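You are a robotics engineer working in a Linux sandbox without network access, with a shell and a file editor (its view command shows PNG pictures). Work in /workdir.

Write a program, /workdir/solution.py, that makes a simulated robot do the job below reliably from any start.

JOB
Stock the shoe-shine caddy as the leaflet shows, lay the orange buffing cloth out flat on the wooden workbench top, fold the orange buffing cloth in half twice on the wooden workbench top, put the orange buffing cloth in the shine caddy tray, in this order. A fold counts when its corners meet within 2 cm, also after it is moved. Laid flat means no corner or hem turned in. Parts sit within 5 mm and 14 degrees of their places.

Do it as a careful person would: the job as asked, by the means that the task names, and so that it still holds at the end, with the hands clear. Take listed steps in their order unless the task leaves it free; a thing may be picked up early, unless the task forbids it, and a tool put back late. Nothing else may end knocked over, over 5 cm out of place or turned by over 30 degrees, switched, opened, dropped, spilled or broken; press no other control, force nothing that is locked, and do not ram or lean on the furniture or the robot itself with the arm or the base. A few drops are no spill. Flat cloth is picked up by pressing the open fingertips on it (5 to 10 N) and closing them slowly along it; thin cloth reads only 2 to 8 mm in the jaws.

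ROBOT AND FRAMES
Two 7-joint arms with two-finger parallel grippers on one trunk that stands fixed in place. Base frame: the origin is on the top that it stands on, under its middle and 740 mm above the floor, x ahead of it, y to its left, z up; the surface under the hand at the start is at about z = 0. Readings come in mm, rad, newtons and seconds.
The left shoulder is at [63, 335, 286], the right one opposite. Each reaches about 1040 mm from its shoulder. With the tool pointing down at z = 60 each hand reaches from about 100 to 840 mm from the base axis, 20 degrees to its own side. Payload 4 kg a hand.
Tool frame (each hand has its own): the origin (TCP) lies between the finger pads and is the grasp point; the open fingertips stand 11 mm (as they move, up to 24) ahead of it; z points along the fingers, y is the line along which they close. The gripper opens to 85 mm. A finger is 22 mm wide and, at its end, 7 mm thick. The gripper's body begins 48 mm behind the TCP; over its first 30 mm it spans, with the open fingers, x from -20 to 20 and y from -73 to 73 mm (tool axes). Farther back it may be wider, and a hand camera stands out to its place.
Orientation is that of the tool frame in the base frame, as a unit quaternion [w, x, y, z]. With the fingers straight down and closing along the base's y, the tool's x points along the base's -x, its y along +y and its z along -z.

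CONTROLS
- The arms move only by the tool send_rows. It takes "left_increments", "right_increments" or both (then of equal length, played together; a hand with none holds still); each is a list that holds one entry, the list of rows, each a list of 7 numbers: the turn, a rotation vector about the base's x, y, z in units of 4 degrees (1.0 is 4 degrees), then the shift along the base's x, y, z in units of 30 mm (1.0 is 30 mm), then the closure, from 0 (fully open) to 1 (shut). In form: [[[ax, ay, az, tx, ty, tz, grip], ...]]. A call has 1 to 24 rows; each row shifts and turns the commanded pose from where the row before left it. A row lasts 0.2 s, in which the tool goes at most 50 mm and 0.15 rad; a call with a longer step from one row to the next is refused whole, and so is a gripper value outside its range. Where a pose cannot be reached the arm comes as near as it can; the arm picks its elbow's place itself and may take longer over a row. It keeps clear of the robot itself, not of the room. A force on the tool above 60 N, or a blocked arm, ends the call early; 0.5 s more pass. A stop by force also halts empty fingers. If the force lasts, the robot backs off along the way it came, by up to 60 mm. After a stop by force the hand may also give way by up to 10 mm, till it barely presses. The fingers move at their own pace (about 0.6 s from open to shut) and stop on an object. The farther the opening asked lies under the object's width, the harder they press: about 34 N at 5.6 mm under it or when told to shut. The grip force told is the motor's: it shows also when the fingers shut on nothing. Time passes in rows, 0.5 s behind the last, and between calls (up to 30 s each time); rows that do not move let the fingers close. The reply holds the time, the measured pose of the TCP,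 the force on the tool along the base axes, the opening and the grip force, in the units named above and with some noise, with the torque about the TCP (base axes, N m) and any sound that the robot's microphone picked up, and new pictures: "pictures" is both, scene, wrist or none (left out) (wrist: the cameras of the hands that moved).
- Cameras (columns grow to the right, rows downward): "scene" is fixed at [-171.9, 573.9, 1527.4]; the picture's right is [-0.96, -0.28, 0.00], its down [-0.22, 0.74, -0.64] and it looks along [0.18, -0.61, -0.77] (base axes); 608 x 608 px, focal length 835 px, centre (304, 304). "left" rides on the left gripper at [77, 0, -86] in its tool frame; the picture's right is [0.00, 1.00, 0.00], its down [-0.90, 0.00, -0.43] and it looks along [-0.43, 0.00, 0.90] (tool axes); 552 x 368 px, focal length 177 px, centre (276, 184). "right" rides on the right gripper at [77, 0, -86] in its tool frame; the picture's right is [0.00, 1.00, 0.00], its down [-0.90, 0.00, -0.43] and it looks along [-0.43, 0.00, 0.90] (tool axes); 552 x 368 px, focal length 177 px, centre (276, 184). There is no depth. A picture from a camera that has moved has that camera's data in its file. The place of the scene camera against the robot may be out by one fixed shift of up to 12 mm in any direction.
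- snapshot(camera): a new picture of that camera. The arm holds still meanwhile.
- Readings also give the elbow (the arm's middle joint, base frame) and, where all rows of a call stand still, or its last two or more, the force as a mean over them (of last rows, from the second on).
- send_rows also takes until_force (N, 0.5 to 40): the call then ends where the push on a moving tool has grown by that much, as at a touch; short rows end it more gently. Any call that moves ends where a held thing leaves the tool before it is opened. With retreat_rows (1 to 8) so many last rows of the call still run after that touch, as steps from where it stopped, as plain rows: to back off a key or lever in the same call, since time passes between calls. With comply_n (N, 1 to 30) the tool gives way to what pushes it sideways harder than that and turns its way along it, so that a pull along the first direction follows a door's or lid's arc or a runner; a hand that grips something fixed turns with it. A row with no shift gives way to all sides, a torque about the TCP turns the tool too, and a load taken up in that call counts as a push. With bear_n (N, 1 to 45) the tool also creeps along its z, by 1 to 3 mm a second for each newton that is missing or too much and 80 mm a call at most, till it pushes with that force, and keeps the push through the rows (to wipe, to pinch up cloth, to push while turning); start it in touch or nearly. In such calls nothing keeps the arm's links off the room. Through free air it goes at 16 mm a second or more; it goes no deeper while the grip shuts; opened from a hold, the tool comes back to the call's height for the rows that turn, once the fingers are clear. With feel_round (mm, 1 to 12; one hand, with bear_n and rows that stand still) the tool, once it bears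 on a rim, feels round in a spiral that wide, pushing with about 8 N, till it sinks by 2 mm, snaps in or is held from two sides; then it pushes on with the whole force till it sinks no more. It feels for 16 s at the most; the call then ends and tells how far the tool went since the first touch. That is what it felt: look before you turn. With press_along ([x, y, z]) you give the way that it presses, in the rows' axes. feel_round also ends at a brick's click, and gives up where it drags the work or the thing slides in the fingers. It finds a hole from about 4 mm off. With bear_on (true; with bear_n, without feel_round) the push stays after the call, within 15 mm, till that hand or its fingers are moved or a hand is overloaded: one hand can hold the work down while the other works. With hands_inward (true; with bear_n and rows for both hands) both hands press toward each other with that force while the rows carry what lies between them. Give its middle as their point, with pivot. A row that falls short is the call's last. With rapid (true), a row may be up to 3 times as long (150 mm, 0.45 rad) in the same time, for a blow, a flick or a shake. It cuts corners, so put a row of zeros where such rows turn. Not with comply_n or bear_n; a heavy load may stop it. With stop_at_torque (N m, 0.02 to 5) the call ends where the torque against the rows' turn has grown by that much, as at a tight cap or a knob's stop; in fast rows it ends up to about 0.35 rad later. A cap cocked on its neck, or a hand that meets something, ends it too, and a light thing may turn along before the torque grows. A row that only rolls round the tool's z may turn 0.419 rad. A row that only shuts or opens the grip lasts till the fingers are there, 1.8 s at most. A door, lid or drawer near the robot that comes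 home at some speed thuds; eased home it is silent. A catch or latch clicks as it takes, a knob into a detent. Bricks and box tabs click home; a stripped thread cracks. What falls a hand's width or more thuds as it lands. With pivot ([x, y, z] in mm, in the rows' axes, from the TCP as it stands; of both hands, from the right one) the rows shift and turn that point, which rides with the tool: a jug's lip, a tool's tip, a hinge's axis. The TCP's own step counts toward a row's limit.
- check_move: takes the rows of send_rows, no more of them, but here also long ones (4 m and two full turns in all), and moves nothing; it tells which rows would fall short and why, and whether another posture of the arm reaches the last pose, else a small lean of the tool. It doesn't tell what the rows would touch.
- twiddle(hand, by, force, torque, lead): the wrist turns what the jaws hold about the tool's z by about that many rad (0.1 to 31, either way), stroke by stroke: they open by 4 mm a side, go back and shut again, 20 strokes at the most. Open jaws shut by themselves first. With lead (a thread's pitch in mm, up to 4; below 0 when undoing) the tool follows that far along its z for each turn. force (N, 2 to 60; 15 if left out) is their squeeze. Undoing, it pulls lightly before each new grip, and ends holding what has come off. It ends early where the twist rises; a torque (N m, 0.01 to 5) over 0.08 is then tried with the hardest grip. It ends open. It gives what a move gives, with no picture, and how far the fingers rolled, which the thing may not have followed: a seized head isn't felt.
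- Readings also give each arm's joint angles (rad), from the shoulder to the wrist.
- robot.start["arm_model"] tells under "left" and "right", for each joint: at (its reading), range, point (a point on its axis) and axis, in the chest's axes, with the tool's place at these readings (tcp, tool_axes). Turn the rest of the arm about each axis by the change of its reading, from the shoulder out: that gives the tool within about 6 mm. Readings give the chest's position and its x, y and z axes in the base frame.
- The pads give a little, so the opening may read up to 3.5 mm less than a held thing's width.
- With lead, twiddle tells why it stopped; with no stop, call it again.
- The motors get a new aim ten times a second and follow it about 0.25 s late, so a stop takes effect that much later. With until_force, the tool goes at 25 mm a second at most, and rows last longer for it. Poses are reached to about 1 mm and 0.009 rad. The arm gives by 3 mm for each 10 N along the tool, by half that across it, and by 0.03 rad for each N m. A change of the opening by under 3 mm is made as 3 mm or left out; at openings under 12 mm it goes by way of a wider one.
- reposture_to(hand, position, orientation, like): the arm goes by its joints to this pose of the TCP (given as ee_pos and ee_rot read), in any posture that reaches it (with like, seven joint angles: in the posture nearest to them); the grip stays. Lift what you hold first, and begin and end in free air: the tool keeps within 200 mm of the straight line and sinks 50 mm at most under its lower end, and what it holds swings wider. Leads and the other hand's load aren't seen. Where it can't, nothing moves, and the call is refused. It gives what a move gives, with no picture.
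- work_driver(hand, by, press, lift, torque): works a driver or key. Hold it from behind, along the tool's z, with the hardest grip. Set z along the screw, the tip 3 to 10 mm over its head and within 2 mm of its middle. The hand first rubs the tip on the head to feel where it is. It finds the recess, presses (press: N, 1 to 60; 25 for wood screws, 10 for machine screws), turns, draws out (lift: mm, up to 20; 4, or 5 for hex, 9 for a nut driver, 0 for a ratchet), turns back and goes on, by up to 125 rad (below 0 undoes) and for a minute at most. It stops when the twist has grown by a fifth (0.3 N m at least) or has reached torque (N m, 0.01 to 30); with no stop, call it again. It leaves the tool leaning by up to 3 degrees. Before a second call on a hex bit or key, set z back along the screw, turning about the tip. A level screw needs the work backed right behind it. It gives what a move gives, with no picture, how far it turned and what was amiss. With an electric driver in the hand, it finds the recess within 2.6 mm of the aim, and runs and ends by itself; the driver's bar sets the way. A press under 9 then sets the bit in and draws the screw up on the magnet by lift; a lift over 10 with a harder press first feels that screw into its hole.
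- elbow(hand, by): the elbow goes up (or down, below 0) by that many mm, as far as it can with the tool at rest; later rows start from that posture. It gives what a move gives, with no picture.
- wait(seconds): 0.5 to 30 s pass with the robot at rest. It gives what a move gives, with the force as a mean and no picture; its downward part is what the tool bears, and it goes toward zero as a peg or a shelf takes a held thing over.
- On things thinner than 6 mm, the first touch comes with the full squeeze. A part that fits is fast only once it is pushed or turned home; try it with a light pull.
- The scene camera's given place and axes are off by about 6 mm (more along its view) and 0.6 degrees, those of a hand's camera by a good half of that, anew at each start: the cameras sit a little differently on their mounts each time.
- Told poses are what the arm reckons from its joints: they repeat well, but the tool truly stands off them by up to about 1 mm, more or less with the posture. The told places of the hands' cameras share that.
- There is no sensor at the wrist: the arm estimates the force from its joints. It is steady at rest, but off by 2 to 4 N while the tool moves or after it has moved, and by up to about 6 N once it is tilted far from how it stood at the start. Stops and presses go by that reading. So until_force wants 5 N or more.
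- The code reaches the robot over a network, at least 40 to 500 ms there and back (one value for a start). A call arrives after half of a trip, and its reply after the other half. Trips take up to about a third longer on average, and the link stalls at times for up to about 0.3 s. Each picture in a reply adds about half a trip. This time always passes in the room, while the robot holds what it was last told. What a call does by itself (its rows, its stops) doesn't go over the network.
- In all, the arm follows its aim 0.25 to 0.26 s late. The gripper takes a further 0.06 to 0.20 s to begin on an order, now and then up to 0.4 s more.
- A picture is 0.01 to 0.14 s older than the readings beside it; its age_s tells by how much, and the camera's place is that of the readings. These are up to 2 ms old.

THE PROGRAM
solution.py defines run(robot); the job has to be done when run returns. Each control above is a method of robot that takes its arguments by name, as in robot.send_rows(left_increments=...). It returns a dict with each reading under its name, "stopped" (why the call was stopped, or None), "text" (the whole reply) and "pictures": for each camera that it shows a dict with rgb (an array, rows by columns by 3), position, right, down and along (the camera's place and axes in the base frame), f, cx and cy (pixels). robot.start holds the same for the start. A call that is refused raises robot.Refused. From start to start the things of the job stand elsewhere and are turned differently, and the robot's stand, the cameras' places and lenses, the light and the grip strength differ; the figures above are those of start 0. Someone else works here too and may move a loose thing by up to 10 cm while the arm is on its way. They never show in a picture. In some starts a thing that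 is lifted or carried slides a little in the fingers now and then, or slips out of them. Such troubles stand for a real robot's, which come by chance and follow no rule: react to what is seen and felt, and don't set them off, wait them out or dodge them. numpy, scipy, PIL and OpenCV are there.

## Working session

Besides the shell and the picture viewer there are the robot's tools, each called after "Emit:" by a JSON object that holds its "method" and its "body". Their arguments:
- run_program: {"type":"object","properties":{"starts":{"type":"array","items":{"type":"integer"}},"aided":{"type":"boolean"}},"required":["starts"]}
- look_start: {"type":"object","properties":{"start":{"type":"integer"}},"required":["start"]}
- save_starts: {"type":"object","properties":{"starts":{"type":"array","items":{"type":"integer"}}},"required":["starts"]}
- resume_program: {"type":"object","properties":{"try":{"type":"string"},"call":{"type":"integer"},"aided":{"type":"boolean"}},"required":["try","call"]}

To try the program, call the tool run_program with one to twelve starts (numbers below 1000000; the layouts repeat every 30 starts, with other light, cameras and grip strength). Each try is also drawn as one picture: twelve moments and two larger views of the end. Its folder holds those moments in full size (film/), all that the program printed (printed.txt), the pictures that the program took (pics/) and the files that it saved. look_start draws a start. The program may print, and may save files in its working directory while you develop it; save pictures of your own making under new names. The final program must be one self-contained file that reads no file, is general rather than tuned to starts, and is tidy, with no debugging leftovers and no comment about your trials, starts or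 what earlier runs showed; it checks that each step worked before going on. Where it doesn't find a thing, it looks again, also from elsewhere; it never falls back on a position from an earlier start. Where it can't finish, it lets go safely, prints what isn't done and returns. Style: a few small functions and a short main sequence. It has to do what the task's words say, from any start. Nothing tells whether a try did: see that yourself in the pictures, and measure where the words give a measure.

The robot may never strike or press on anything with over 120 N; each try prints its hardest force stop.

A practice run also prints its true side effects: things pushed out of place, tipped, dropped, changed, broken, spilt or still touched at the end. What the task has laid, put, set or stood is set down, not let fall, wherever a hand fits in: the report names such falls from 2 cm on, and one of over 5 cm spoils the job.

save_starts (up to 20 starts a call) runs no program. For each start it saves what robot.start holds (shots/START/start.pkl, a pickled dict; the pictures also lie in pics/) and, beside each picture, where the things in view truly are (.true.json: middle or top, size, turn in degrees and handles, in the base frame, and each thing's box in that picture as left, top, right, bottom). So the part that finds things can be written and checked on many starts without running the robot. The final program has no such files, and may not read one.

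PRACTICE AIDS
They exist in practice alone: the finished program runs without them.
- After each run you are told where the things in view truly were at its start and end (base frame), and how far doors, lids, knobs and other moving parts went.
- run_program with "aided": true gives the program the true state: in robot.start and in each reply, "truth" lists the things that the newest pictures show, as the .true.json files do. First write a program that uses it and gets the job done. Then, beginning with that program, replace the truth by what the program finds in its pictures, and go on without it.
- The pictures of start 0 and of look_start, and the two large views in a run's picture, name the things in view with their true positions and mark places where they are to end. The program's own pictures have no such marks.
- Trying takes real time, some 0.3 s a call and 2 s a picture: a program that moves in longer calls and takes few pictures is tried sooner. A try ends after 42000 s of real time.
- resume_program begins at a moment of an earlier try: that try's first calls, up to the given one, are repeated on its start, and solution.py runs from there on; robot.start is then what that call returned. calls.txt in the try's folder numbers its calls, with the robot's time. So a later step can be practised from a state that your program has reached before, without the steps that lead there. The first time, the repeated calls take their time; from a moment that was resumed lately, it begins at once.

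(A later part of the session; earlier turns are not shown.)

```bash
cd /workdir; sed -n 420,802p dev/p5_cloth.py; cat dev/p6_main.py
```

```text
    return (b, a) if (np.cross(a.point - b.point, heading(a.ridge) + heading(b.ridge))[2] > 0) == flip else (a, b)


def spreads(hands, bench, sheet, held, deeper, keep=False, flip=False):
    """The ways to hang the cloth up by two likely corners and lay it out, perhaps flipped.

    Corners that are turned in are left to hang, since a pinch would crease them for good; so are those last held, unless
    they are to be kept. If the best two are out of reach, places are preferred that bring them within it.
    """
    def worth(pair):
        again, sound = (sum(is_near(sheet.ring[tip[0]], points) for tip in pair) for points in (held, sheet.corners[sheet.blunt < SHARP]))
        return 100 * (hem_odds(sheet.ring, *pair) + sound * (sheet.share > 0.85) + (0.15 if keep else -0.3) * again ** 2)

    found, wanted = [], None
    path = np.array([[-400, 303, 0], [-170, 208, 0], [-75, 110, 0], [-20, 30, 0], [0, 22 if flip else 14, 0.0]])
    for pair in sorted(combinations(tips_of(sheet.ring), 2), key=worth, reverse=True)[:4]:
        if worth(pair) < -170 or found and worth(pair) + 150 < max(carry.merit for carry in found):
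            break
        (left, right), lanes = corner_pinches(sheet, pair, flip, deeper), lanes_on(bench, 160, (90, -90), (0, -25, 25, -50, 50))
        if wanted and not flip:
            now = Frame(*(left.point + right.point)[:2] / 2, bearing(left.point - right.point) - np.pi / 2)
            slanted = [(merit, lane) for merit, lane in lanes_on(bench, 160, (60, -60, 120, -120), (0, -50))
                       if clearance(lane.world([[45, -165, 5], [45, 165, 5]]), 0, bench.solids) > 0]
            lanes += [(merit + 60, lane) for merit, lane in lanes + slanted
                      if touches_for(hands, [pinch.moved(now, lane) for pinch in wanted], bench.solids)]
        for carry in carries_to(lanes, hands, [left, right], path, bench):
            carry.merit, carry.taut, carry.pressed = carry.merit + worth(pair), True, not flip
            found.append(carry)
        wanted = wanted or not found and (left, right)
    return found


def drags(hands, bench, sheet, held, top_only):
    """The ways to lift a heap by a likely corner, best the one that trailed farthest, and to trail it out.

    A narrow pinch well within the edges takes only the top one of several layers.
    """
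    def worth(tip):
        return 100 * tip[2] + min((np.linalg.norm(sheet.ring[tip[0]] - point) for point in held), default=0) / 2

    (depth, gap), found = (42, 36) if top_only else (29, 48), []
    path = np.array([[-380, 390, 0], [-330, 350, 0], [-200, 200, 0], [-30, 30, 0], [0, 14, 0]])
    for tip in sorted(tips_of(sheet.ring), key=worth, reverse=True)[:4]:
        point = sheet.ring[tip[0]] + depth * heading(tip[1])
        pinch = Pinch(point, tip[1], gap, 0, (-0.8, 0.8), level=18 * in_caddy(bench.caddy, point))
        for carry in carries_to(lanes_on(bench, 160, (90, -90)), hands, [pinch], path, bench):
            carry.merit, carry.pressed = carry.merit + worth(tip), True
            found.append(carry)
    return found


def wipe(hands, bench, start, end, buckle):
    """Pins the cloth with one fingertip and wipes it out flat with the other, which glides just over it.

    That fingertip then buckles the cloth by drawing it back so far, and lays it out again.
    """
    gap, out = np.linalg.norm(end - start), unit(end - start)
    carry = get_ready(hands, touches_for(hands, [Pinch(start, bearing(out) + np.pi / 2, gap, sweep=-out)], bench.solids))
    if carry:
        (hand, (pos, rot)), = carry.poses.items()
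        carry.gap, roll = 14, 0.11 * np.cross(out, UP)
        pin = pos[1] - out * gap / 2 + tip_ahead(gap) * rot[1, :, 2]
        rot[1] = turn(roll) @ rot[1]
        pos[1] = pin + out * carry.gap / 2 - tip_ahead(carry.gap) * rot[1, :, 2]
        note('wipe', end, -out, hand, 0)
        if press_on(carry, 6) and stroke(carry, gap, 6, -roll / 2):
            stroke(carry, gap, 6, -roll / 2)
            grip([hand], gap, rows=3, bear_n=8)
            note('wipe', end, -out, hand, 1)
            stroke(carry, gap - buckle, 8)
            note('wipe', end, -out, hand, 1)
            stroke(carry, gap + 2, 6)
        lift_off([hand])
        note('wipe', end, -out, hand, 2)
    rise(hands, bench.solids)


def unroll(hands, bench, sheet, k):
    """Draws the cloth back over a corner that is turned under, so that the bench brushes it out."""
    depth = 2 * sheet.blunt[k] + 16
    wipe(hands, bench, sheet.inside(k, depth + 76), sheet.inside(k, depth), min(depth, 56))


def uncurl(hands, bench, sheet, k):
    """Wipes out a corner that stands up, and bends it the other way so that it does not spring back."""
    depth = np.clip(sheet.blunt[k] + 44, 54, 90)
    wipe(hands, bench, sheet.inside(k, depth), sheet.inside(k, 9), 11 + depth / 5)


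def tip_height(hands, bench, sheet, k):
    """How high a corner stands, told by how much farther out it seems to lie when it is seen from low down.

    A broad end is no corner, but cloth that has rolled over it.
    """
    frame = Frame(*sheet.corners[k, :2], bearing(sheet.corners[k] - sheet.middle))
    view = look_from(hands[1], frame.world([-90, 0, 70]), frame.yaw, bench.solids + [hands[0].at_rest()], pitch=0.45)
    strip = frame.world([[(x, y, 3) for y in range(-25, 26)] for x in range(-70, 70)])
    red, yellow, light, _ = cv2.split(view.at((view.tones - bench.wood) * view.free[..., None], strip))
    orange = red - 0.3 * yellow
    widths = largest_patch((orange > 0.4 * np.median(orange[:20])) & (light > np.median(light[:20]) - 0.55)).sum(1)
    last, (x, y, _), eye = np.flatnonzero(widths).max(initial=0), frame.local(sheet.ring).T, frame.local(view.eye)
    seeming, true = last - 70, (x - np.maximum(abs(y) - 25, 0)).max()
    height = eye[2] * (seeming - true) / (seeming - eye[0])
    note('tip', sheet.corners[k], view, height, widths[last - 12])
    return height if widths[last - 12] < 12 + height else 0


def tug(hands, bench, a, b):
    """Presses the shut fingertips on the two ends of a hem and strokes outward, which draws its pleats out."""
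    along = unit(b - a)
    for inset in (18, 55, 95):
        spots = [Pinch(corner + inset * np.cross(UP, along) + 24 * way, bearing(way), 0, leeway=np.array([1, -1, 2]) * np.pi / 4)
                 for corner, way in ((a, along), (b, -along))]
        carry = get_ready(hands, touches_for(hands, spots, bench.solids))
        if carry:
            break
    if carry and press_on(carry, 6):
        move({hand: (hand.pos - 16 * heading(spot.ridge), hand.rot) for hand, spot in zip(carry.poses, spots)}, step=3, bear_n=5)
        lift_off(hands)
    rise(hands, bench.solids)


def is_near(point, others):
    return any(np.linalg.norm(point - other) < 75 for other in others)


def look_again(hands, bench, sheet):
    return Sheet(find_cloth(hands, bench, sheet.middle).ring, sheet)


def tend_corners(hands, bench, sheet, suspects):
    """Looks at these corners from low down, uncurls those that stand up and unrolls those that are turned under."""
    tucked = sheet.blunt > SHARP
    for limit in (RAISED - 4, RAISED - 2, RAISED, RAISED, np.inf):
        sheet.heights[suspects] = [tip_height(hands, bench, sheet, k) for k in suspects]
        rise(hands, bench.solids)
        suspects, tucked = [k for k in suspects if sheet.heights[k] > limit or tucked[k]], [False] * 4
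        for k in suspects:
            (uncurl if sheet.heights[k] > limit else unroll)(hands, bench, sheet, k)
        sheet = look_again(hands, bench, sheet) if suspects else sheet
        note('tend', sheet, suspects, limit)
        if not suspects or not sheet.is_spread():
            break
    return sheet


def tug_hems(hands, bench, sheet, leeway):
    """Tugs the hems that are short or ragged, the worst first, for as long as that helps."""
    stubborn = []
    for _ in range(6):
        sides = [k for k in np.argsort(-sheet.flaws) if sheet.flaws[k] > 8 and not is_near(sheet.side(k).mean(0), stubborn)]
        if not sides or len(stubborn) + sheet.is_flat(leeway) > 1 or not sheet.is_whole(60, 15, 26):
            break
        tug(hands, bench, *sheet.side(sides[0]))
        before, sheet = sheet, look_again(hands, bench, sheet)
        note('flat', sheet, 't')
        if before.flaws.sum() - sheet.flaws.sum() < max(4, before.flaws[sides[0]] / 4):
            stubborn.append(before.side(sides[0]).mean(0))
    return sheet


def smooth(hands, bench, sheet, leeway):
    """Sees to the corners and the hems of a cloth that lies nearly flat; once more if little is left to do."""
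    sheet = tug_hems(hands, bench, tend_corners(hands, bench, sheet, np.arange(4)), leeway)
    if sheet.is_whole(22, 18, 16) and not sheet.is_flat(leeway):
        sheet = tug_hems(hands, bench, tend_corners(hands, bench, sheet, np.flatnonzero(sheet.blunt > SHARP)), leeway)
    return sheet


class Spreading:
    """What the tries at spreading the cloth have come to so far."""

    def __init__(self, sheet):
        self.held, self.shares, self.heaps = [], [sheet.share], sheet.share < HEAP
        self.stalls = self.misses = self.slips = 0

    def stalled(self):
        return any(len(self.shares) > n and max(self.shares[-n:]) < min(self.shares[-n - 1] + 0.06, limit)
                   for n, limit in ((3, 0.65), (5, 0.8), (8, 0.85)))

    def next_carry(self, hands, bench, sheet):
        """A heap, or cloth that stays doubled, is drawn out. A corner or hem that stays turned under is flipped to the top."""
        job, deeper, stalled = (hands, bench, sheet, self.held), 7 * (self.slips % 3), self.stalled()
        flip = self.misses > 3 or stalled and sheet.share > 0.55 and self.stalls % 2 == 0
        return (flip and get_ready(hands, spreads(*job, deeper, keep=True, flip=True))
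                or not (self.heaps or stalled) and get_ready(hands, spreads(*job, deeper, keep=self.misses == 2))
                or get_ready(hands, drags(*job, top_only=self.heaps % 5 > 2 or stalled)))

    def record(self, carry, done, sheet):
        self.held = [pos for pos, _ in carry.at(-1 if done else 1).values()]
        self.stalls += self.stalled()
        self.shares = self.shares * (carry.taut and not self.stalled()) + [sheet.share]
        self.heaps, self.slips = (self.heaps + 1) * (sheet.share < HEAP), (self.slips + 1) * (not done)
        self.misses = (self.misses + done * (2 if sheet.blunt.max() > 13 else 1)) * (carry.pressed and sheet.share > 0.83)


def flatten(hands, bench, sheet):
    """Spreads and smooths the cloth till its outline is that of the whole square, with some leeway for creases that last."""
    spreading, smoothings = Spreading(sheet), 0
    while hands[1].time < PATIENCE:
        carry = spreading.next_carry(hands, bench, sheet)
        require(carry, 'no edge of the cloth is within reach')
        done = lay_down(carry)
        rise(hands, bench.solids)
        sheet = find_cloth(hands, bench, carry.lane.world([-CLOTH / 2, 0, 0]) if done else sheet.middle)
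        note('flat', sheet, ('Fs'[carry.pressed] if carry.taut else 'dD'[carry.gap == 36]) + 'x' * (not done))
        if done and sheet.is_spread():
            leeway, smoothings = np.clip(smoothings - 3, 0, 12), smoothings + 1
            sheet = smooth(hands, bench, sheet, leeway)
            if sheet.is_flat(leeway) and sheet.heights.max() < RAISED:
                return sheet
        spreading.record(carry, done, sheet)
    raise Unfinished('the cloth does not lie flat')


def fold_once(hands, bench, sheet):
    """Lifts the cloth by the ends of a middle line and lays it down doubled. Returns the strip and the way its hems face.

    The half with the flatter corners goes underneath, since those end on the outside of the packet.
    """
    lanes = [(merit - 40 * abs(lane.axes[:, 0] @ bench.brink.axes[:, 0]), lane) for merit, lane in lanes_on(bench, 75, range(0, 360, 30), (0, -60, -110))]
    carries = []
    for k, roll in product(range(4), (0.4, 0.2, 0)):
        ends = sheet.side(k).mean(0), sheet.side(k - 2).mean(0)
        pinches = [Pinch(end + 14 * unit(other - end), bearing(other - end), 40) for end, other in permutations(ends)]
        for carry in carries_to(lanes, hands, pinches, trailing((sheet.sides[k] - 40) / 2 + 11, 12, roll), bench):
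            carry.merit += 200 * roll - 4 * sheet.heights[[k, k - 1]].max(initial=5)
            carry.size = (SHORT / 2, LONG) if sheet.sides[[k, k - 2]].mean() < sheet.sides.mean() else (LONG / 2, SHORT)
            carries.append(carry)
    carry = get_ready(hands, carries)
    require(carry and lay_down(carry), 'the cloth did not stay in hand for its first fold')
    rise(hands, bench.solids)
    strip = find_cloth(hands, bench, carry.lane.world([-65, 0, 0]))
    note('f1', strip, carry.lane)
    require(strip.fits(carry.size, 11.5, 9, 10, 10), 'the corners of the first fold do not meet')
    return strip, -carry.lane.axes[:, 0]


# ---------------------------------------------------------------- at the bench's edge

# Rows of the fingertips' place and the hand's roll.
TAKING = [(110, 0, 230, 0.55), (90, 0, 100, 1.0), (60, 0, 4, 1.4), (-18, 0, 4, 1.4)]
FOLDING = [(0, 0, 14, 1.15), (-10, 0, 30, 0.8), (-45, 0, 66, 0.2), (-68, 0, 84, -0.05), (-96, 0, 84, -0.3), (-124, 0, 54, -0.65),
           (-150, 0, 29, -0.8)]
LIFTING = [(0, 0, 14, 1.15), (-8, 0, 50, 0.9), (-55, 0, 160, 0.4), (-110, 0, 330, 0)]
STOWING = [(-290, -50, 365, 0.3), (-255, -48, 275, 0.4), (-200, -30, 210, 0.55), (-110, -8, 125, 0.75), (-30, 0, 62, 0.85),
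           (0, 0, 47, 0.85)]


def slides(hands, bench, middle, out, ahead, stations):
    """The ways to press on folded cloth, so far ahead of its middle, and slide it through stations by the brink.

    A station is a place for the middle and a turn.
    """
    pinch = Pinch(middle + ahead * out, bearing(out) + np.pi / 2, 70, level=4)
    stations = [(*bench.brink.local(middle)[:2], 0)] + stations
    x, y, turns = np.concatenate([np.linspace(a, b, 4)[1:] for a, b in zip(stations, stations[1:])]).T
    points = bench.brink.world(np.c_[x, y, 0 * x + pinch.point[2]]) + ahead * heading(bearing(out) + turns)
    return carries_for(hands, [pinch], [(points, turns, 0 * points)], bench.solids)


def slide(hands, bench, middle, out, ways):
    """Slides folded cloth on the first of these ways that an arm can follow. Returns where it should then lie and point."""
    for ahead, stations in ways:
        carry = get_ready(hands, slides(hands, bench, middle, out, ahead, stations))
        if carry:
            break
    require(carry, 'the folded cloth is out of reach')
    ((hand, (pos, rot)),), (x, y, angle) = carry.poses.items(), stations[-1]
    if press_on(carry, 7):
        for place, axes in zip(pos[2:], rot[2:]):
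            move({hand: (at_height(place, hand.pos[2]), axes)}, step=14, angle=0.06, bear_n=6)
    shift([hand], 30 * UP, step=10)
    rise(hands, bench.solids)
    return bench.brink.world([x, y, 0]), turn(angle * UP) @ out


def bring_to_brink(hands, bench, sheet, out, overhang, diagonal=False):
    """Turns and slides folded cloth till the side or corner that points that way overhangs the bench's edge.

    It is drawn there by its front part, since cloth rucks up ahead of the fingers.
    Returns the frame in which to grip it, the cloth's length behind the grip and its length in the grip.
    """
    brink, length = bench.brink, 0
    for attempt in range(7):
        back, front = sheet.axis(out, diagonal)
        out, length = unit(front - back), np.linalg.norm(front - back) if brink.local(front)[0] < 0 or not length else length
        angle, (x, y, _) = wrapped(brink.yaw - bearing(out)), brink.local(back + length * out)
        if abs(angle) < 0.1 and abs(x - overhang) < 5 and abs(y) < 8 + attempt:
            require(diagonal or sheet.blunt.max() < 15 and sheet.ragged.max() < 12, 'the folded cloth has rucked up')
            return Frame(*(back + (length + 4 - x) * out)[:2], bearing(out)), length + 4 - x, x - 4
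        middle = back + length / 2 * out
        halt, ahead = max(brink.local(middle)[0], -200 - length / 2), 50 * (not diagonal and x < overhang - 5)
        lined_up = abs(angle) < 0.4 and (diagonal or abs(y) < 45)
        ways = [(by, [(halt, 0, angle), (overhang - length / 2, 0, angle)]) for by in (ahead, 0) if lined_up]
        ways += [(0, [(min(halt, limit), 0, share * angle)]) for share in (1, 0.5) for limit in (-180, -260, -340)]
        moved, turned = slide(hands, bench, middle, out, ways)
        sheet = find_cloth(hands, bench, moved, 180 + length)
        out = turned if sheet.misfit(moved, turned, diagonal) < sheet.misfit(middle, out, diagonal) + 25 else out
        note('slid', sheet, brink)
    raise Unfinished('the folded cloth does not slide to the edge of the bench')


def rolled(frame, rows, facing, pitch=0.0):
    """The poses for rows of the fingertips' place in the frame and of the roll that points them back along its x."""
    rows = np.array(rows, float)
    rots = turn(times(rows[:, 3], frame.axes[:, 1])) @ pointing(frame.yaw + facing * np.pi / 2, pitch)
    return list(zip(frame.world(rows[:, :3]) - tip_ahead(0) * rots[..., 2], rots))


def ease_of(hand, poses, solids):
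    """The room that a way leaves, less a toll if the wrist comes near its stop or has to go right round."""
    pos, rot = poses_along(hand, poses)
    twist = hand.posture(pos, rot)[1][:, 6]
    return min(hand.room(pos, rot, 10, solids).min(), 15) - 30 * max(*abs(twist), 2.4) - 100 * (np.ptp(twist) > 4.5)


def follow(hand, poses, **options):
    return move(*({hand: pose} for pose in poses), **options)


def shut_upward(hand):
    """Shuts the fingers so that the lower tip rises straight up, behind any cloth that droops over it."""
    gaps, lower = np.linspace(OPEN, 0, 15)[1:], -np.sign(hand.rot[2, 1]) * hand.rot[:, 1]
    tips = times(tip_ahead(gaps) - tip_ahead(OPEN), hand.rot[:, 2]) + times((gaps - OPEN) / 2, lower)
    return send({hand: [(hand.pos - at_height(tip, 0), hand.rot) for tip in tips]}, {hand: gaps})


def take_by_faces(hand, ways, solids):
    """Grips the cloth that overhangs the bench, on the easiest of these ways that the arm can follow, and goes that way."""
    hand.opening = OPEN
    for way in sorted(ways, key=lambda way: -ease_of(hand, way, solids))[:5]:
        if swing(hand, *way[0]) and can_move(*({hand: pose} for pose in way[1:])):
            held = follow(hand, way[1:len(TAKING) - 1], step=20) and follow(hand, way[len(TAKING) - 1:len(TAKING)], step=20)
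            held = held and shut_upward(hand) and holds_cloth(hand)
            note('at', 'grip', CTX['bench'].brink)
            return held and follow(hand, way[len(TAKING):], step=20, angle=0.06) and holds_cloth(hand)
    return False


def slip_out(hand, solids):
    grip([hand], 16, 3)
    shift([hand], -45 * hand.rot[:, 2], step=8)
    rise([hand], solids)


def fold_again(hands, bench, strip, hems):
    """Takes one end of the strip at the bench's edge and lays it on the other. Returns the packet and the way its loose corners face."""
    right, hem_side = hands[1], np.sign(hems @ bench.brink.axes[:, 1] + 0.01)
    frame, behind, depth = bring_to_brink(hands, bench, strip, hem_side * np.cross(hems, UP), 25)
    rows = np.add(TAKING + FOLDING + [(depth - behind - 7, 3 * hem_side, 15, -0.8)], [0, 12 * hem_side, 0, 0])
    pitches = np.where(rows[:, 2] > 80, 0.03, 0.015)  # the wrist has to lean clear of its own shoulder
    ways = [rolled(frame, rows, facing, size * side * pitches) for size, side, facing in product(range(1, 12), (1, -1), (1, -1))]
    require(take_by_faces(right, ways, bench.solids), 'the second fold did not come off')
    note('at', 'f2', bench.brink)
    slip_out(right, bench.solids)
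    packet = find_cloth(hands, bench, frame.world([75 - behind, 0, 0]), 400)
    note('f2', packet, bench.brink)
    miss = 2 * packet.length(frame.axes[:, 0]) - strip.length(np.cross(hems, UP))
    require(-16 < miss < 12 and packet.fits([SHORT / 2, LONG / 2], 18, 10, 12, 11), 'the corners of the second fold do not meet')
    return packet, frame.axes @ [-1, hem_side, 0]


def stow(hands, bench, packet, tips):
    """Takes the four loose corners together at the bench's edge, and trails the packet into the tray along a diagonal."""
    look_for_caddy(hands[1], bench)
    right, tray = hands[1], bench.caddy.world(TRAY)
    frame, behind, depth = bring_to_brink(hands, bench, packet, tips, 32, diagonal=True)
    lanes = [Frame(*(tray + (behind - depth) / 2 * heading(yaw))[:2], yaw) for yaw in bench.caddy.yaw + np.radians([135, 45, -135, -45])]
    down = max((rolled(lane, STOWING, facing) for lane in lanes for facing in (1, -1)), key=lambda way: ease_of(right, way, bench.solids))
    require(take_by_faces(right, [rolled(frame, TAKING + LIFTING, facing) for facing in (1, -1)], bench.solids)
            and right.gap > FOUR_LAYERS, 'the four corners did not come up together')
    halfway = right.shoulder + 300 * heading(np.mean([bearing(pos - right.shoulder) for pos in (right.pos, down[0][0])]))
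    require(swing(right, at_height(halfway, 370), right.way((right.pos, right.rot), down[0], [0.5])[0][1]) and swing(right, *down[0])
            and follow(right, [down[1]] * 8, step=20) and right.gap > FOUR_LAYERS, 'the folded cloth did not get to the tray')
    note('at', 'hang', lanes[0])
    follow(right, down[2:], step=16)
    note('at', 'laid', lanes[0])
    slip_out(right, bench.solids)
    packet = find_cloth(hands, bench, tray, 400)
    note('f3', packet, lanes[0])
    inside = abs(bench.caddy.local(packet.ring) - TRAY)[:, :2].max() < 108
    require(inside and packet.fits([SHORT / 2, LONG / 2], 22, 11, 14, 12), 'the cloth does not lie neatly in the tray')


# ---------------------------------------------------------------- the job

def let_go(hands, bench):
    """Sets down cloth that is still in hand, and lifts the hands clear."""
    for hand in hands:
        if holds_cloth(hand) and hand.pos[2] > 120:
            down = pointing(bearing(hand.shoulder - bench.middle))
            travel(hand, hand.eased(at_height(bench.middle, 50), down, bench.solids)[:2], bench.solids, high=True)
        if hand.opening < 16:
            slip_out(hand, bench.solids)
    rise(hands, bench.solids)


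def put_cloth_away(hands, bench):
    """Lays the cloth flat, folds it twice and stows it; after a step that fails, it begins again."""
    measure_brink(hands, bench)
    for _ in range(8):
        try:
            sheet = flatten(hands, bench, find_cloth(hands, bench, bench.middle + 220 * bench.brink.axes[:, 0]))
            strip, hems = fold_once(hands, bench, sheet)
            packet, tips = fold_again(hands, bench, strip, hems)
            return stow(hands, bench, packet, tips)
        except (Unfinished, hands[1].robot.Refused) as trouble:
            let_go(hands, bench)
            require(hands[1].time < PATIENCE, f'{trouble}, and it is not folded and in the tray')
            print(f'Beginning again, since {trouble}.')
    raise Unfinished('the cloth is not folded and in the tray')


def run(robot):
    hands = [Hand(robot, side) for side in ('left', 'right')]
    try:
        bench = survey(hands)
        stock_caddy(hands[1], bench)
        place = bench.leaflet
        try:
            slide_leaflet(hands, bench, Frame(*bench.frame.world([170, 345, 0])[:2], bench.frame.yaw), 50)
            put_cloth_away(hands, bench)
        finally:
            slide_leaflet(hands, bench, place, 20)
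        print('The caddy is stocked, and the folded cloth lies in its tray.')
    except (Unfinished, robot.Refused) as trouble:
        print(f'Not done: {trouble}.')
```

```bash
cd /workdir; cat dev/p2_arm.py; cat dev/p4b_leaflet.py
```

```text
# ---------------------------------------------------------------- arms

HOVER = 310.0
RESTS = {'left': (60, 15, 430, 0.6), 'right': (290, -480, 390, 2.5)}
LEANS = np.r_[[0 * UP], 0.22 * heading(np.arange(6) * np.pi / 3), 0.46 * heading((np.arange(8) + 0.5) * np.pi / 4)]


class Unfinished(Exception):
    """A step of the job could not be done."""


def require(done, otherwise):
    if not done:
        raise Unfinished(otherwise)


def pointing(yaw, pitch=0.0):
    """Tool axes with the fingers down and the camera behind them as seen along yaw.

    A pitch above zero swings the fingers away from the camera's side.
    """
    return turn(times(yaw, UP)) @ turn(times(pitch, [0, -1, 0])) @ np.diag([-1.0, 1.0, -1.0])


def tip_ahead(gap):
    """How far the fingertips stand ahead of the TCP."""
    return 24 - 13 * (gap / OPEN) ** 2.4


def hand_balls(gap):
    """Balls (x, y, z, radius in the tool frame) that fill the hand."""
    finger = [(x, 3.5, z, 3.7) for x in (-7.5, 7.5) for z in (-3.7, -15)]
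    finger += [(0, 7, -33, 12), (0, 13, -50, 15), (0, 11, -73, 20)]
    fingers = [(x, side * (gap / 2 + y), tip_ahead(gap) + z, r) for x, y, z, r in finger for side in (-1, 1)]
    fingers += [(0, side * y, z, 9) for y, z in ((55 + 0.08 * gap, -63 - 0.28 * gap), (41 + 0.28 * gap, -45 - 0.22 * gap)) for side in (-1, 1)]
    body = [(0, 0, -88, 40), (0, 0, -130, 43), (0, 0, -190, 48), (0, 0, -250, 48), (0, 0, -HAND, 56), (50, 0, -105, 18),
            (86, 0, -102, 26), (52, 26, -165, 27), (52, -26, -165, 27), (-48, 0, -118, 20)]
    return np.array(fingers + body, float)


class Hand:
    """One arm, with its latest readings. Methods that take a pose also take arrays of poses."""

    def __init__(self, robot, side):
        self.robot, self.side, self.model, self.walls = robot, side, robot.start['arm_model'][side], [SLAB]
        self.shoulder = robot.start['chest position'] + at_height(self.model['point'][0], 0)
        self.mount, self.rest = np.zeros(6), (np.array(RESTS[side][:3], float), pointing(RESTS[side][3]))
        self.read(robot.start)
        self.opening = OPEN

    def read(self, reply):
        self.pos = np.array(reply[self.side + '_ee_pos'], float)
        self.rot = Rotation.from_quat(np.roll(reply[self.side + '_ee_rot'], -1)).as_matrix()
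        self.gap, self.force = reply[self.side + '_finger_gap'], np.array(reply[self.side + '_contact_force'], float)
        self.joints, self.time = reply[self.side + '_joint angles'], reply['time_s']

    def raise_elbow(self):
        """Brings an elbow that has strayed to the side back to the top."""
        if abs(self.joints[2]) > 0.22:
            with suppress(self.robot.Refused):
                self.read(self.robot.elbow(hand=self.side, by=60))

    def look(self):
        return View(self.robot.snapshot(camera=self.side)['pictures'][self.side], self.pos, self.rot, self.gap, self.mount)

    def posture(self, pos, rot):
        """The elbow, the joint angles and the room left to the arm's limits, with the elbow at its highest."""
        out = pos - HAND * rot[..., 2] - self.shoulder
        span, azimuth = np.linalg.norm(out, axis=-1), bearing(out)
        shoulder = arccos(out[..., 2] / span) - arccos((UPPER_ARM ** 2 + span ** 2 - FOREARM ** 2) / (2 * UPPER_ARM * span))
        upper = times(np.sin(shoulder), heading(azimuth)) + times(np.cos(shoulder), UP)
        fore, across = unit(out - UPPER_ARM * upper), heading(azimuth + np.pi / 2)
        hinge = np.cross(fore, rot[..., 2])
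        swivel = np.arctan2(dot(hinge, np.cross(across, fore)), dot(hinge, across))
        bend, twist = arccos(dot(fore, rot[..., 2])), np.arctan2(dot(hinge, rot[..., 0]), -dot(hinge, rot[..., 1]))
        inward, sideways = bend * np.cos(swivel), bend * np.sin(swivel)
        sideways = np.sign(sideways) * np.maximum(abs(sideways) - 0.3, 0)  # the elbow takes up a small sideways bend
        flip = np.where(-inward > abs(sideways), -1, 1)
        roll = np.arctan2(flip * sideways, flip * inward)
        twist = wrapped(twist + swivel - roll)
        angles = np.min([2.04 - bend, 3.05 - abs(twist), shoulder + 0.45], axis=0)
        joints = [azimuth, shoulder, 0 * span, arccos(dot(upper, fore)), roll, flip * bend, twist]
        return self.shoulder + UPPER_ARM * upper, np.stack(joints, -1), np.min([span - 243, 730 - span, 150 * angles], axis=0)

    def elbows(self, path):
        """Where the elbow drifts while the tool follows a path, the joints turning as little as they can."""
        joints, model, elbows = np.array(self.joints, float), self.model, []
        for goal, aim in path + path[-1:]:
            origin, rot, points, axes = self.robot.start['chest position'], np.eye(3), [], []
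            for axis, point, angle in zip(model['axis'], model['point'], joints - model['at']):
                points, axes = points + [origin + rot @ point], axes + [rot @ axis]
                rot = turn(angle * axes[-1]) @ rot
                origin = points[-1] - rot @ point
            pos, rot = origin + rot @ model['tcp'], rot @ np.transpose(model['tool_axes'])
            slopes = np.c_[np.cross(axes, pos - points), np.multiply(axes, 300)]
            joints += slopes @ np.linalg.solve(slopes.T @ slopes + 100 * np.eye(6), np.r_[goal - pos, 300 * between(rot, aim)])
            joints = np.clip(joints, *np.transpose(model['range']))
            elbows.append(points[3])
        return np.array(elbows)

    def balls(self, pos, rot, gap):
        """The centres and the radii of balls that fill the hand and the arm."""
        hand, elbow, wrist = hand_balls(gap), self.posture(pos, rot)[0], pos - HAND * rot[..., 2]
        arm = [wrist + k / 4 * (elbow - wrist) for k in (1, 2, 3, 4)] + [elbow + k / 5 * (self.shoulder - elbow) for k in (1, 2, 3)]
        centres = hand[:, :3] @ np.swapaxes(rot, -1, -2) + pos[..., None, :]
        return np.concatenate([centres, np.stack(arm, -2)], -2), np.r_[hand[:, 3], 56, 56, 56, 70, 56, 56, 56]

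    def room(self, pos, rot, gap, solids):
        """The least room that a pose leaves, to the arm's limits or to the solids."""
        return np.minimum(self.posture(pos, rot)[2], clearance(*self.balls(pos, rot, gap), solids))

    def eased(self, point, rot, solids, ahead=0.0, gap=OPEN):
        """The pose that puts the place so far ahead of the TCP on the point, leant to gain room; and that room."""
        rots = turn(LEANS) @ rot[..., None, :, :]
        room = self.room(point[..., None, :] - ahead * rots[..., 2], rots, gap, solids)
        best = (np.minimum(room, 25) - 20 * np.linalg.norm(LEANS, axis=1)).argmax(-1)[..., None]
        rot = np.take_along_axis(rots, best[..., None, None], -3)[..., 0, :, :]
        return point - ahead * rot[..., 2], rot, np.take_along_axis(room, best, -1)[..., 0]

    def rests(self):
        return np.linalg.norm(self.pos - self.rest[0]) < 20

    def at_rest(self):
        return Solid(self.rest[0] + 180 * UP, [85, 0, 205])

    def way(self, start, goal, shares):
        """Poses on the straight way; the turn about the vertical goes the way round that the wrist can follow."""
        ends = []
        for pos, rot in (start, goal):
            lean = unit(np.cross(-UP, rot[:, 2])) * arccos(-rot[2, 2])
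            about = np.pi + self.posture(pos, rot)[1][[0, 6]].sum()
            ends.append(np.r_[pos, lean, about + wrapped(bearing(-turn(-lean) @ rot[:, 0]) - about)])
        states = ends[0] + np.outer(shares, ends[1] - ends[0])
        return list(zip(states[:, :3], turn(states[:, 3:6]) @ pointing(states[:, 6])))


def rows_for(paths, openings):
    return {hand.side + '_increments': [[
        [*np.degrees(between(a[1], b[1])) / 4, *(b[0] - a[0]) / 30, float(np.clip(1 - opening / OPEN, 0, 1))]
        for a, b, opening in zip([(hand.pos, hand.rot)] + path, path, openings[hand])]] for hand, path in paths.items()}


def send(paths, openings, **options):
    """Plays one pose and one opening a row. Returns False if the hands did not get to the end."""
    hands = list(paths)
    for first in range(0, len(paths[hands[0]]), 24):
        part, opening = ({hand: rows[hand][first:first + 24] for hand in hands} for rows in (paths, openings))
        reply = hands[0].robot.send_rows(**rows_for(part, opening), **options)
        for hand in hands:
            hand.read(reply)
            hand.opening = opening[hand][-1]
        if reply['stopped'] or any(np.linalg.norm(hand.pos - part[hand][-1][0]) > 12
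                                   or np.linalg.norm(between(hand.rot, part[hand][-1][1])) > 0.09 for hand in hands):
            return False
    return True


def paths_through(goals, step, angle):
    paths = {hand: [(hand.pos, hand.rot)] for hand in goals[0]}
    for goal in goals:
        rows = 1
        for hand, path in paths.items():
            fine = hand.way(path[-1], goal[hand], np.linspace(0, 1, 11))
            rows = max(rows, np.linalg.norm(fine[-1][0] - fine[0][0]) / step,
                       10 * max(np.linalg.norm(between(a[1], b[1])) for a, b in zip(fine, fine[1:])) / angle)
        for hand, path in paths.items():
            path += hand.way(path[-1], goal[hand], np.linspace(0, 1, int(np.ceil(rows)) + 1)[1:])
    return {hand: path[1:] for hand, path in paths.items()}


def move(*goals, step=42, angle=0.125, **options):
    """Takes the hands through the goals, each a dict of hand to pose. Returns whether they got there."""
    paths = paths_through(goals, step, angle)
    return send(paths, {hand: [hand.opening] * len(path) for hand, path in paths.items()}, **options)


def can_move(*goals):
    """Whether the arms can follow the goals, with their elbows clear of the walls."""
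    for hand, path in paths_through(goals, 20, 0.07).items():
        room = clearance(hand.elbows(path)[:, None], 80, hand.walls)
        if room.min() < min(room[0] - 3, 0):
            return False
    paths = paths_through(goals, 1000, 1.5)
    robot = next(iter(paths)).robot
    try:
        reply = robot.check_move(**rows_for(paths, {hand: [hand.opening] * len(path) for hand, path in paths.items()}))
    except robot.Refused:
        return False
    return 'would fall short' not in reply['text']


def grip(hands, opening, rows=1, **options):
    """Brings the fingers to an opening."""
    return send({hand: [(hand.pos, hand.rot)] * rows for hand in hands},
                {hand: np.linspace(hand.opening, opening, rows + 1)[1:] for hand in hands}, **options)


def shift(hands, by, **options):
    return move({hand: (hand.pos + by, hand.rot) for hand in hands}, **options)


def rise(hands, solids):
    low = [hand for hand in hands if hand.pos[2] < HOVER - 10]
    return not low or move({hand: hand.eased(at_height(hand.pos, HOVER), hand.rot, solids, gap=hand.opening)[:2] for hand in low})


def swing(hand, pos, rot):
    """Goes to a pose high over the bench and takes up the posture with the elbow at its highest."""
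    like = hand.posture(pos, rot)[1] * np.where(np.arange(7) % 2, 1, hand.model['axis'][0][2])
    try:
        hand.read(hand.robot.reposture_to(hand=hand.side, position=pos.tolist(), like=like.tolist(),
                                          orientation=np.roll(Rotation.from_matrix(rot).as_quat(), 1).tolist()))
    except hand.robot.Refused:
        return can_move({hand: (pos, rot)}) and move({hand: (pos, rot)})
    return np.linalg.norm(hand.pos - pos) < 6


def stand_by(hand):
    """Takes a hand out of the way, to its own side."""
    return hand.rests() or swing(hand, *hand.rest)


def take_places(hands, poses):
    """Swings the hands to their poses or out of the way; if they cannot pass each other, by way of their rests.

    With a wall at its back, the left arm has no room to swing round the right one.
    """
    def go(hand):
        return swing(hand, *poses[hand]) if hand in poses else stand_by(hand)

    (left, right), order = hands, sorted(hands[::-1], key=lambda hand: hand in poses)
    if clearance(left.shoulder[None], 250, left.walls) < 0 and (left in poses or not left.rests()) and stand_by(right):
        order = hands
    if all(map(go, order)):
        return True
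    for hand in hands + hands:
        stand_by(hand)
    return all(map(go, order))


def poses_along(hand, poses):
    """The places and the axes of the tool at short steps along a way."""
    steps = [step for a, b in zip(poses, poses[1:]) for step in hand.way(a, b, np.linspace(0, 1, 13))]
    return tuple(np.array(values) for values in zip(*steps))


def travel(hand, pose, solids, high=False):
    """Takes a hand to a pose, over whatever stands between. By the high way the arm also takes up its best posture."""
    for up in () if high else (0, 60, 130):
        way = [(at_height(pos, max(hand.pos[2], pose[0][2]) + up), rot) for pos, rot in ((hand.pos, hand.rot), pose)]
        goals = [{hand: step} for step in way + [pose]]
        if hand.room(*poses_along(hand, way), hand.opening, solids).min() > 12 and can_move(*goals):
            return move(*goals)
    over = [hand.eased(at_height(pos, max(pos[2], HOVER)), rot, solids)[:2] for pos, rot in ((hand.pos, hand.rot), pose)]
    return move({hand: over[0]}) and swing(hand, *over[1]) and move({hand: pose})


def look_from(hand, point, yaw, solids, high=False, pitch=0.0):
    """Takes a picture from the point, or from as much higher as it takes to have room."""
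    hand.opening = OPEN
    for up in (0, 40, 80, 140, 220):
        pos, rot, room = hand.eased(point + UP * up, pointing(yaw, pitch), solids)
        if room > 4 and travel(hand, (pos, rot), solids, high):
            break
    return hand.look()


class Solid:
    """A box, or a cylinder about its own z whose half sizes are (radius, 0, half its length)."""

    def __init__(self, centre, half, axes=np.eye(3)):
        self.centre, self.half, self.axes = np.array(centre, float), np.array(half, float), axes

    def distance(self, points):
        x, y, z = np.abs(np.tensordot(self.axes, points - self.centre, (0, -1)))
        x, y = (np.hypot(x, y), 0 * y - 1e3) if self.half[1] == 0 else (x, y)
        x, y, z = x - self.half[0], y - self.half[1], z - self.half[2]
        outside = np.sqrt(np.maximum(x, 0) ** 2 + np.maximum(y, 0) ** 2 + np.maximum(z, 0) ** 2)
        return outside + np.minimum(np.maximum(np.maximum(x, y), z), 0)


SLAB = Solid([0, 0, -500], [3000, 3000, 500])


def clearance(centres, radii, solids):
    return np.min([(solid.distance(centres) - radii).min(-1) for solid in solids], axis=0)


def apart(a, b):
    """The room between two arms, each given by its balls."""
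    (centres_a, radii_a), (centres_b, radii_b) = ((centres[..., radii > 10, :], radii[radii > 10]) for centres, radii in (a, b))
    distance = np.linalg.norm(centres_a[..., None, :] - centres_b[..., None, :, :], axis=-1)
    return (distance - radii_a[:, None] - radii_b).min((-1, -2))


def robot_solids(hands):
    """The mast between the arms, and the arms' pedestals."""
    mast = [Solid([0, 0, 48], [50, 0, 48]), Solid([-18, 0, 106], [88, 30, 16]),
            Solid([-106, 0, 500], [20, 0, 410], turn([0, -0.265, 0]))]
    return mast + [Solid(at_height(hand.shoulder, 170), [48, 0, 170]) for hand in hands]


# ---------------------------------------------------------------- making room

def look_for_leaflet(hands, bench, guess):
    """Brings the leaflet's place up to date."""
    stand_by(hands[0])
    views = []
    for u in (-120, 60, -330, 200):
        views.append(look_from(hands[1], guess.world([u, -150, 400]), guess.yaw - np.pi / 2, bench.steady, high=True))
        leaflet = find_leaflet(views, bench.wood, bench.frame.yaw)
        if leaflet:
            note('leaflet', leaflet, guess, views)
            return bench.furnish(leaflet, bench.parts)
    raise Unfinished('the leaflet is not to be seen')


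def slides_of(hands, start, goal, solids):
    """The ways to set a hand's fingertips on an end of the leaflet's foot and slide it, the farthest first.

    Each is the hand, the leaflet's places on the way and the hand's poses there.
    """
    angle = wrapped(goal.yaw - start.yaw)
    angle *= abs(angle) > 0.25 or np.linalg.norm(goal.origin - start.origin) > 100  # a short slide hardly turns it
    states = np.linspace([*start.origin[:2], start.yaw], [*goal.origin[:2], start.yaw + angle], 21)
    places, found = [Frame(*state) for state in states], []
    for (hand, idle), (end, yaw), pitch in product((hands, hands[::-1]), ((-1, 0), (1, np.pi)), (0.4, 0.6)):
        rot = pointing(yaw, pitch)
        pos = [end * 195, 40, 2 + 11 * np.sin(pitch)] - tip_ahead(64) * rot[:, 2]
        poses = [(place.world(pos), place.axes @ rot) for place in places]
        rooms = list(takewhile(lambda room: room > 6, (hand.room(*pose, 64, solids + [idle.at_rest(), plate_of(place)])
                                                       for place, pose in zip(places, poses))))
        if len(rooms) > 2:
            found.append((len(rooms) + min(min(rooms), 15) / 15 - 2 * pitch, hand, places[:len(rooms)], poses[:len(rooms)]))
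    return [slide[1:] for slide in sorted(found, key=lambda slide: -slide[0])]


def slide_leaflet(hands, bench, goal, within):
    """Slides the leaflet by its foot to the goal, in as many goes as that takes."""
    place = bench.leaflet
    for _ in range(6):
        look_for_leaflet(hands, bench, place)
        if np.linalg.norm(bench.leaflet.origin - goal.origin) < within and abs(wrapped(bench.leaflet.yaw - goal.yaw)) < 0.3:
            return
        for hand, places, poses in slides_of(hands, bench.leaflet, goal, bench.steady):
            (pos, rot), hand.opening = poses[0], 64
            stand_by(hands[hand is hands[0]])
            if travel(hand, (pos + rot @ [12, 0, -100], rot), bench.solids, high=True) and can_move({hand: poses[0]}, {hand: poses[-1]}):
                break
        else:
            break
        if move({hand: (pos + 4 * UP, rot)}, step=12) and grip([hand], 64, rows=5, bear_n=13, press_along=[0, 0, -1]):
            place, (end, turned) = places[-1], poses[-1]
            move({hand: (at_height(end, hand.pos[2]), turned)}, step=18)
        grip([hand], 70)
        for way in (12 * UP, hand.rot @ [6, 0, -50], hand.rot @ [6, 0, -50]):
            shift([hand], way, step=14)
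        rise([hand], bench.steady + [plate_of(place)])
    raise Unfinished('the leaflet cannot be slid to its place')
```

```bash
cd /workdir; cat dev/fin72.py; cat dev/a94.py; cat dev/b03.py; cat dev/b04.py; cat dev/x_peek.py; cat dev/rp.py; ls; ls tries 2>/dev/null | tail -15
```

```text
import numpy as np
K={87:[[254.0, -457.0, 24.0], [240.0, -455.0, 33.0], [252.0, -456.0, 36.0], [251.0, -456.0, 24.0]],
88:[[262.0, -607.0, 28.0], [260.0, -606.0, 29.0], [252.0, -617.0, 19.0], [252.0, -617.0, 24.0]],
90:[[255.0, -458.0, 28.0], [252.0, -458.0, 19.0], [254.0, -460.0, 19.0], [250.0, -474.0, 38.0]],
91:[[253.0, -614.0, 26.0], [246.0, -607.0, 28.0], [255.0, -614.0, 22.0], [257.0, -614.0, 24.0]],
92:[[433.0, -429.0, 32.0], [432.0, -432.0, 28.0], [431.0, -422.0, 28.0], [424.0, -425.0, 19.0]],
93:[[255.0, -461.0, 26.0], [232.0, -488.0, 23.0], [257.0, -460.0, 27.0], [261.0, -465.0, 19.0]],
94:[[259.0, -609.0, 24.0], [257.0, -616.0, 24.0], [254.0, -614.0, 29.0], [259.0, -613.0, 19.0]],
95:[[242.0, -608.0, 27.0], [239.0, -618.0, 26.0], [260.0, -617.0, 27.0], [255.0, -619.0, 25.0]],
96:[[431.0, -422.0, 29.0], [437.0, -427.0, 19.0], [422.0, -428.0, 35.0], [425.0, -424.0, 28.0]],
97:[[258.0, -451.0, 26.0], [263.0, -462.0, 24.0], [264.0, -458.0, 22.0], [252.0, -456.0, 32.0]]}
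for n,k in K.items():
    k=np.array(k); d=k[:,None]-k; print(n,'3D %.1f xy %.1f from mean %.1f'%(np.linalg.norm(d,axis=-1).max(),np.linalg.norm(d[...,:2],axis=-1).max(),np.linalg.norm(k-k.mean(0),axis=1).max()))
from uv import *
def one(name,S1,S,k):
    j=np.linalg.norm(S.corners-k.mean(0),axis=1).argmin(); a,b=unit(S.corners[j]-S.corners[[j-1,j-3]]); la,lb=S.length(a),S.length(b)
    if (la>lb)!=(S1.sides.max()>305): a,b=b,a
    k=k[np.argsort(k[:,2])]; r=np.r_[(k[1:]-k[0])@a,(k[1:]-k[0])@b]; print(name,'along2',r0(r[:3]),'hems',r0(r[3:]),'L',r0(S1.sides.max())); return r
if __name__=='__main__':
  exec(open('fin.py').read().split('for n,k')[0]); A=[]
  for n,k in K.items():
    D=seq('071',n); i0=max(j for j,e in enumerate(D) if area_of(e['ring'])/CLOTH**2>.8); r=one(n,Sheet(D[i0+1]['ring']),Sheet(D[-1]['ring']),np.array(k,float))
    if n not in (75,82,84): A.append(r)
  print(np.median(A,0).round(1)); A=[]
  for run in ('057','058'):
    for d in sorted(glob.glob(f'/workdir/runs/{run}_start*')):
      try: D=pickle.load(open(d+'/data.pkl','rb'))[0]
      except Exception: continue
      for e in D:
        if e['tag']=='f1': S1=Sheet(e['ring'])
        if e['tag']=='f2': v=e['V'].get('aside')
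        if e['tag']=='f3' and np.ptp(e['K'],axis=0).max()<40:
            r=one(f"{d[-2:]} aside {v}",S1,Sheet(e['ring']),e['K'])
            if d[-2:] not in ('52','54','62'): A.append(r)
  print(np.median(A,0).round(1))
  for R in ('060','071'):
    o=[]
    for f in sorted(glob.glob(f'/tmp/un_{R}_*.pkl')):
      D=pickle.load(open(f,'rb')); S=[Sheet(e['ring']) for e in D]
      o+=[f'{100*S[i].share:.0f}:{S[i].blunt.max():.0f}/{S[i].ragged.max():.0f}' for i in range(len(D)-1) if D[i]['h']<510 and abs(D[i]['h']-400)>.9 and abs(D[i+1]['h']-400)<1.5]
    print(*o)
from rp import *
P={}
for n in (87,88,90,91,92,93,94,95,96,97):
    V,hands,b=surveyed('072',n); ks=[k for k in range(max(50,len(V)-40),len(V)+1) if -.6<V(k).rot[2,2]]
    P[n]=dict(mount=V.mount,wood=b.wood,views=[(v.picture,v.pos,v.rot) for v in map(V,ks[-6:])],ks=ks[-6:]); print(n,ks)
pickle.dump(P,open('/tmp/peek72.pkl','wb'))
from rp import *
P=pickle.load(open('/tmp/peek72.pkl','rb')); ims=[]; o=int(sys.argv[1])
for n,d in P.items():
    vs=[View(*v,85,d['mount']) for v in d['views'][o:o+3]]; c=at_height(vs[2].pos+8*vs[2].rot[:,2],0)
    for v,w in zip(vs,(100,130,200)):
        x,y=v.project(c); up=v.project(c+UP)-[x,y]; a=np.degrees(np.arctan2(up[0],-up[1]))
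        M=cv2.getRotationMatrix2D((float(x),float(y)),a,270/w); M[:,2]+=[135-x,90-y]
        im=cv2.warpAffine(drawn(v),M,(270,180),flags=cv2.INTER_CUBIC); cv2.putText(im,str(n),(3,15),0,.5,(255,255,255),1); ims.append(im)
grid(ims,6,'/tmp/a.png')


_follow = follow


def follow(hand, poses, **options):
    if hand.opening == OPEN:
        return all(_follow(hand, [pose], **options) and hand.look() for pose in poses)
    return _follow(hand, poses, **options)
# views of an un-aided run with the calibrated mount
from lib import *
def views_of(run,n):
    d=f'/workdir/runs/{run}_start{n}'
    files=sorted([f for f in glob.glob(d+'/pics/*_right.json') if '/000_' not in f],key=lambda f:int(f.split('/')[-1].split('_')[0]))
    st=Stub(n); h=Hand(st,'right'); p0=st.start['pictures']['right']; A=np.array([p0[a] for a in ('right','down','along')])@h.rot; off=(p0['position']-h.pos)@h.rot
    class L:
        mount=np.zeros(6)
        def __len__(s): return len(files)
        def __call__(s,k,gap=85):
            f=files[k-1]; p={a:np.array(v) if isinstance(v,list) else v for a,v in json.load(open(f)).items()}; p['rgb']=cv2.imread(f[:-4]+'png')[:,:,::-1].copy()
            rot=np.array([p['right'],p['down'],p['along']]).T@A; pos=p['position']-rot@off
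            return View(p,pos,rot,gap,s.mount)
    return L()
def surveyed(run,n):
    V=views_of(run,n); hands=[Hand(Stub(n),s) for s in ('left','right')]
    for k in range(3,7):
        views=[V(i+1) for i in range(k)]; wood=wood_tone(views); caddy=find_caddy(views,wood); leaflet=caddy and find_leaflet(views,wood,caddy.yaw)
        if leaflet: break
    V.mount,caddy,q=calibrate([V(k+1+i) for i in range(4)],caddy); views=[V(i+1) for i in range(k)]; V.q=q; V.first=k+5
    return V,hands,Bench(hands,views,wood,caddy,find_leaflet(views,wood,caddy.yaw) or leaflet)
def fr(F): return F and (r1(F.origin[:2]),r1(np.degrees(wrapped(F.yaw))))
def grid(ims,cols,out):
    ims=ims+[ims[0]*0]*(-len(ims)%cols); cv2.imwrite(out,np.vstack([np.hstack(ims[i:i+cols]) for i in range(0,len(ims),cols)]))
def drawn(v,pts=None):
    im=v.picture['rgb'][:,:,::-1].copy()
    for p in v.project(pts) if pts is not None else []: cv2.circle(im,tuple(int(x) for x in p.round()),0,(0,255,0),-1)
    return im
__pycache__
dev
pics
runs
shots
solution.py
start0
view
```

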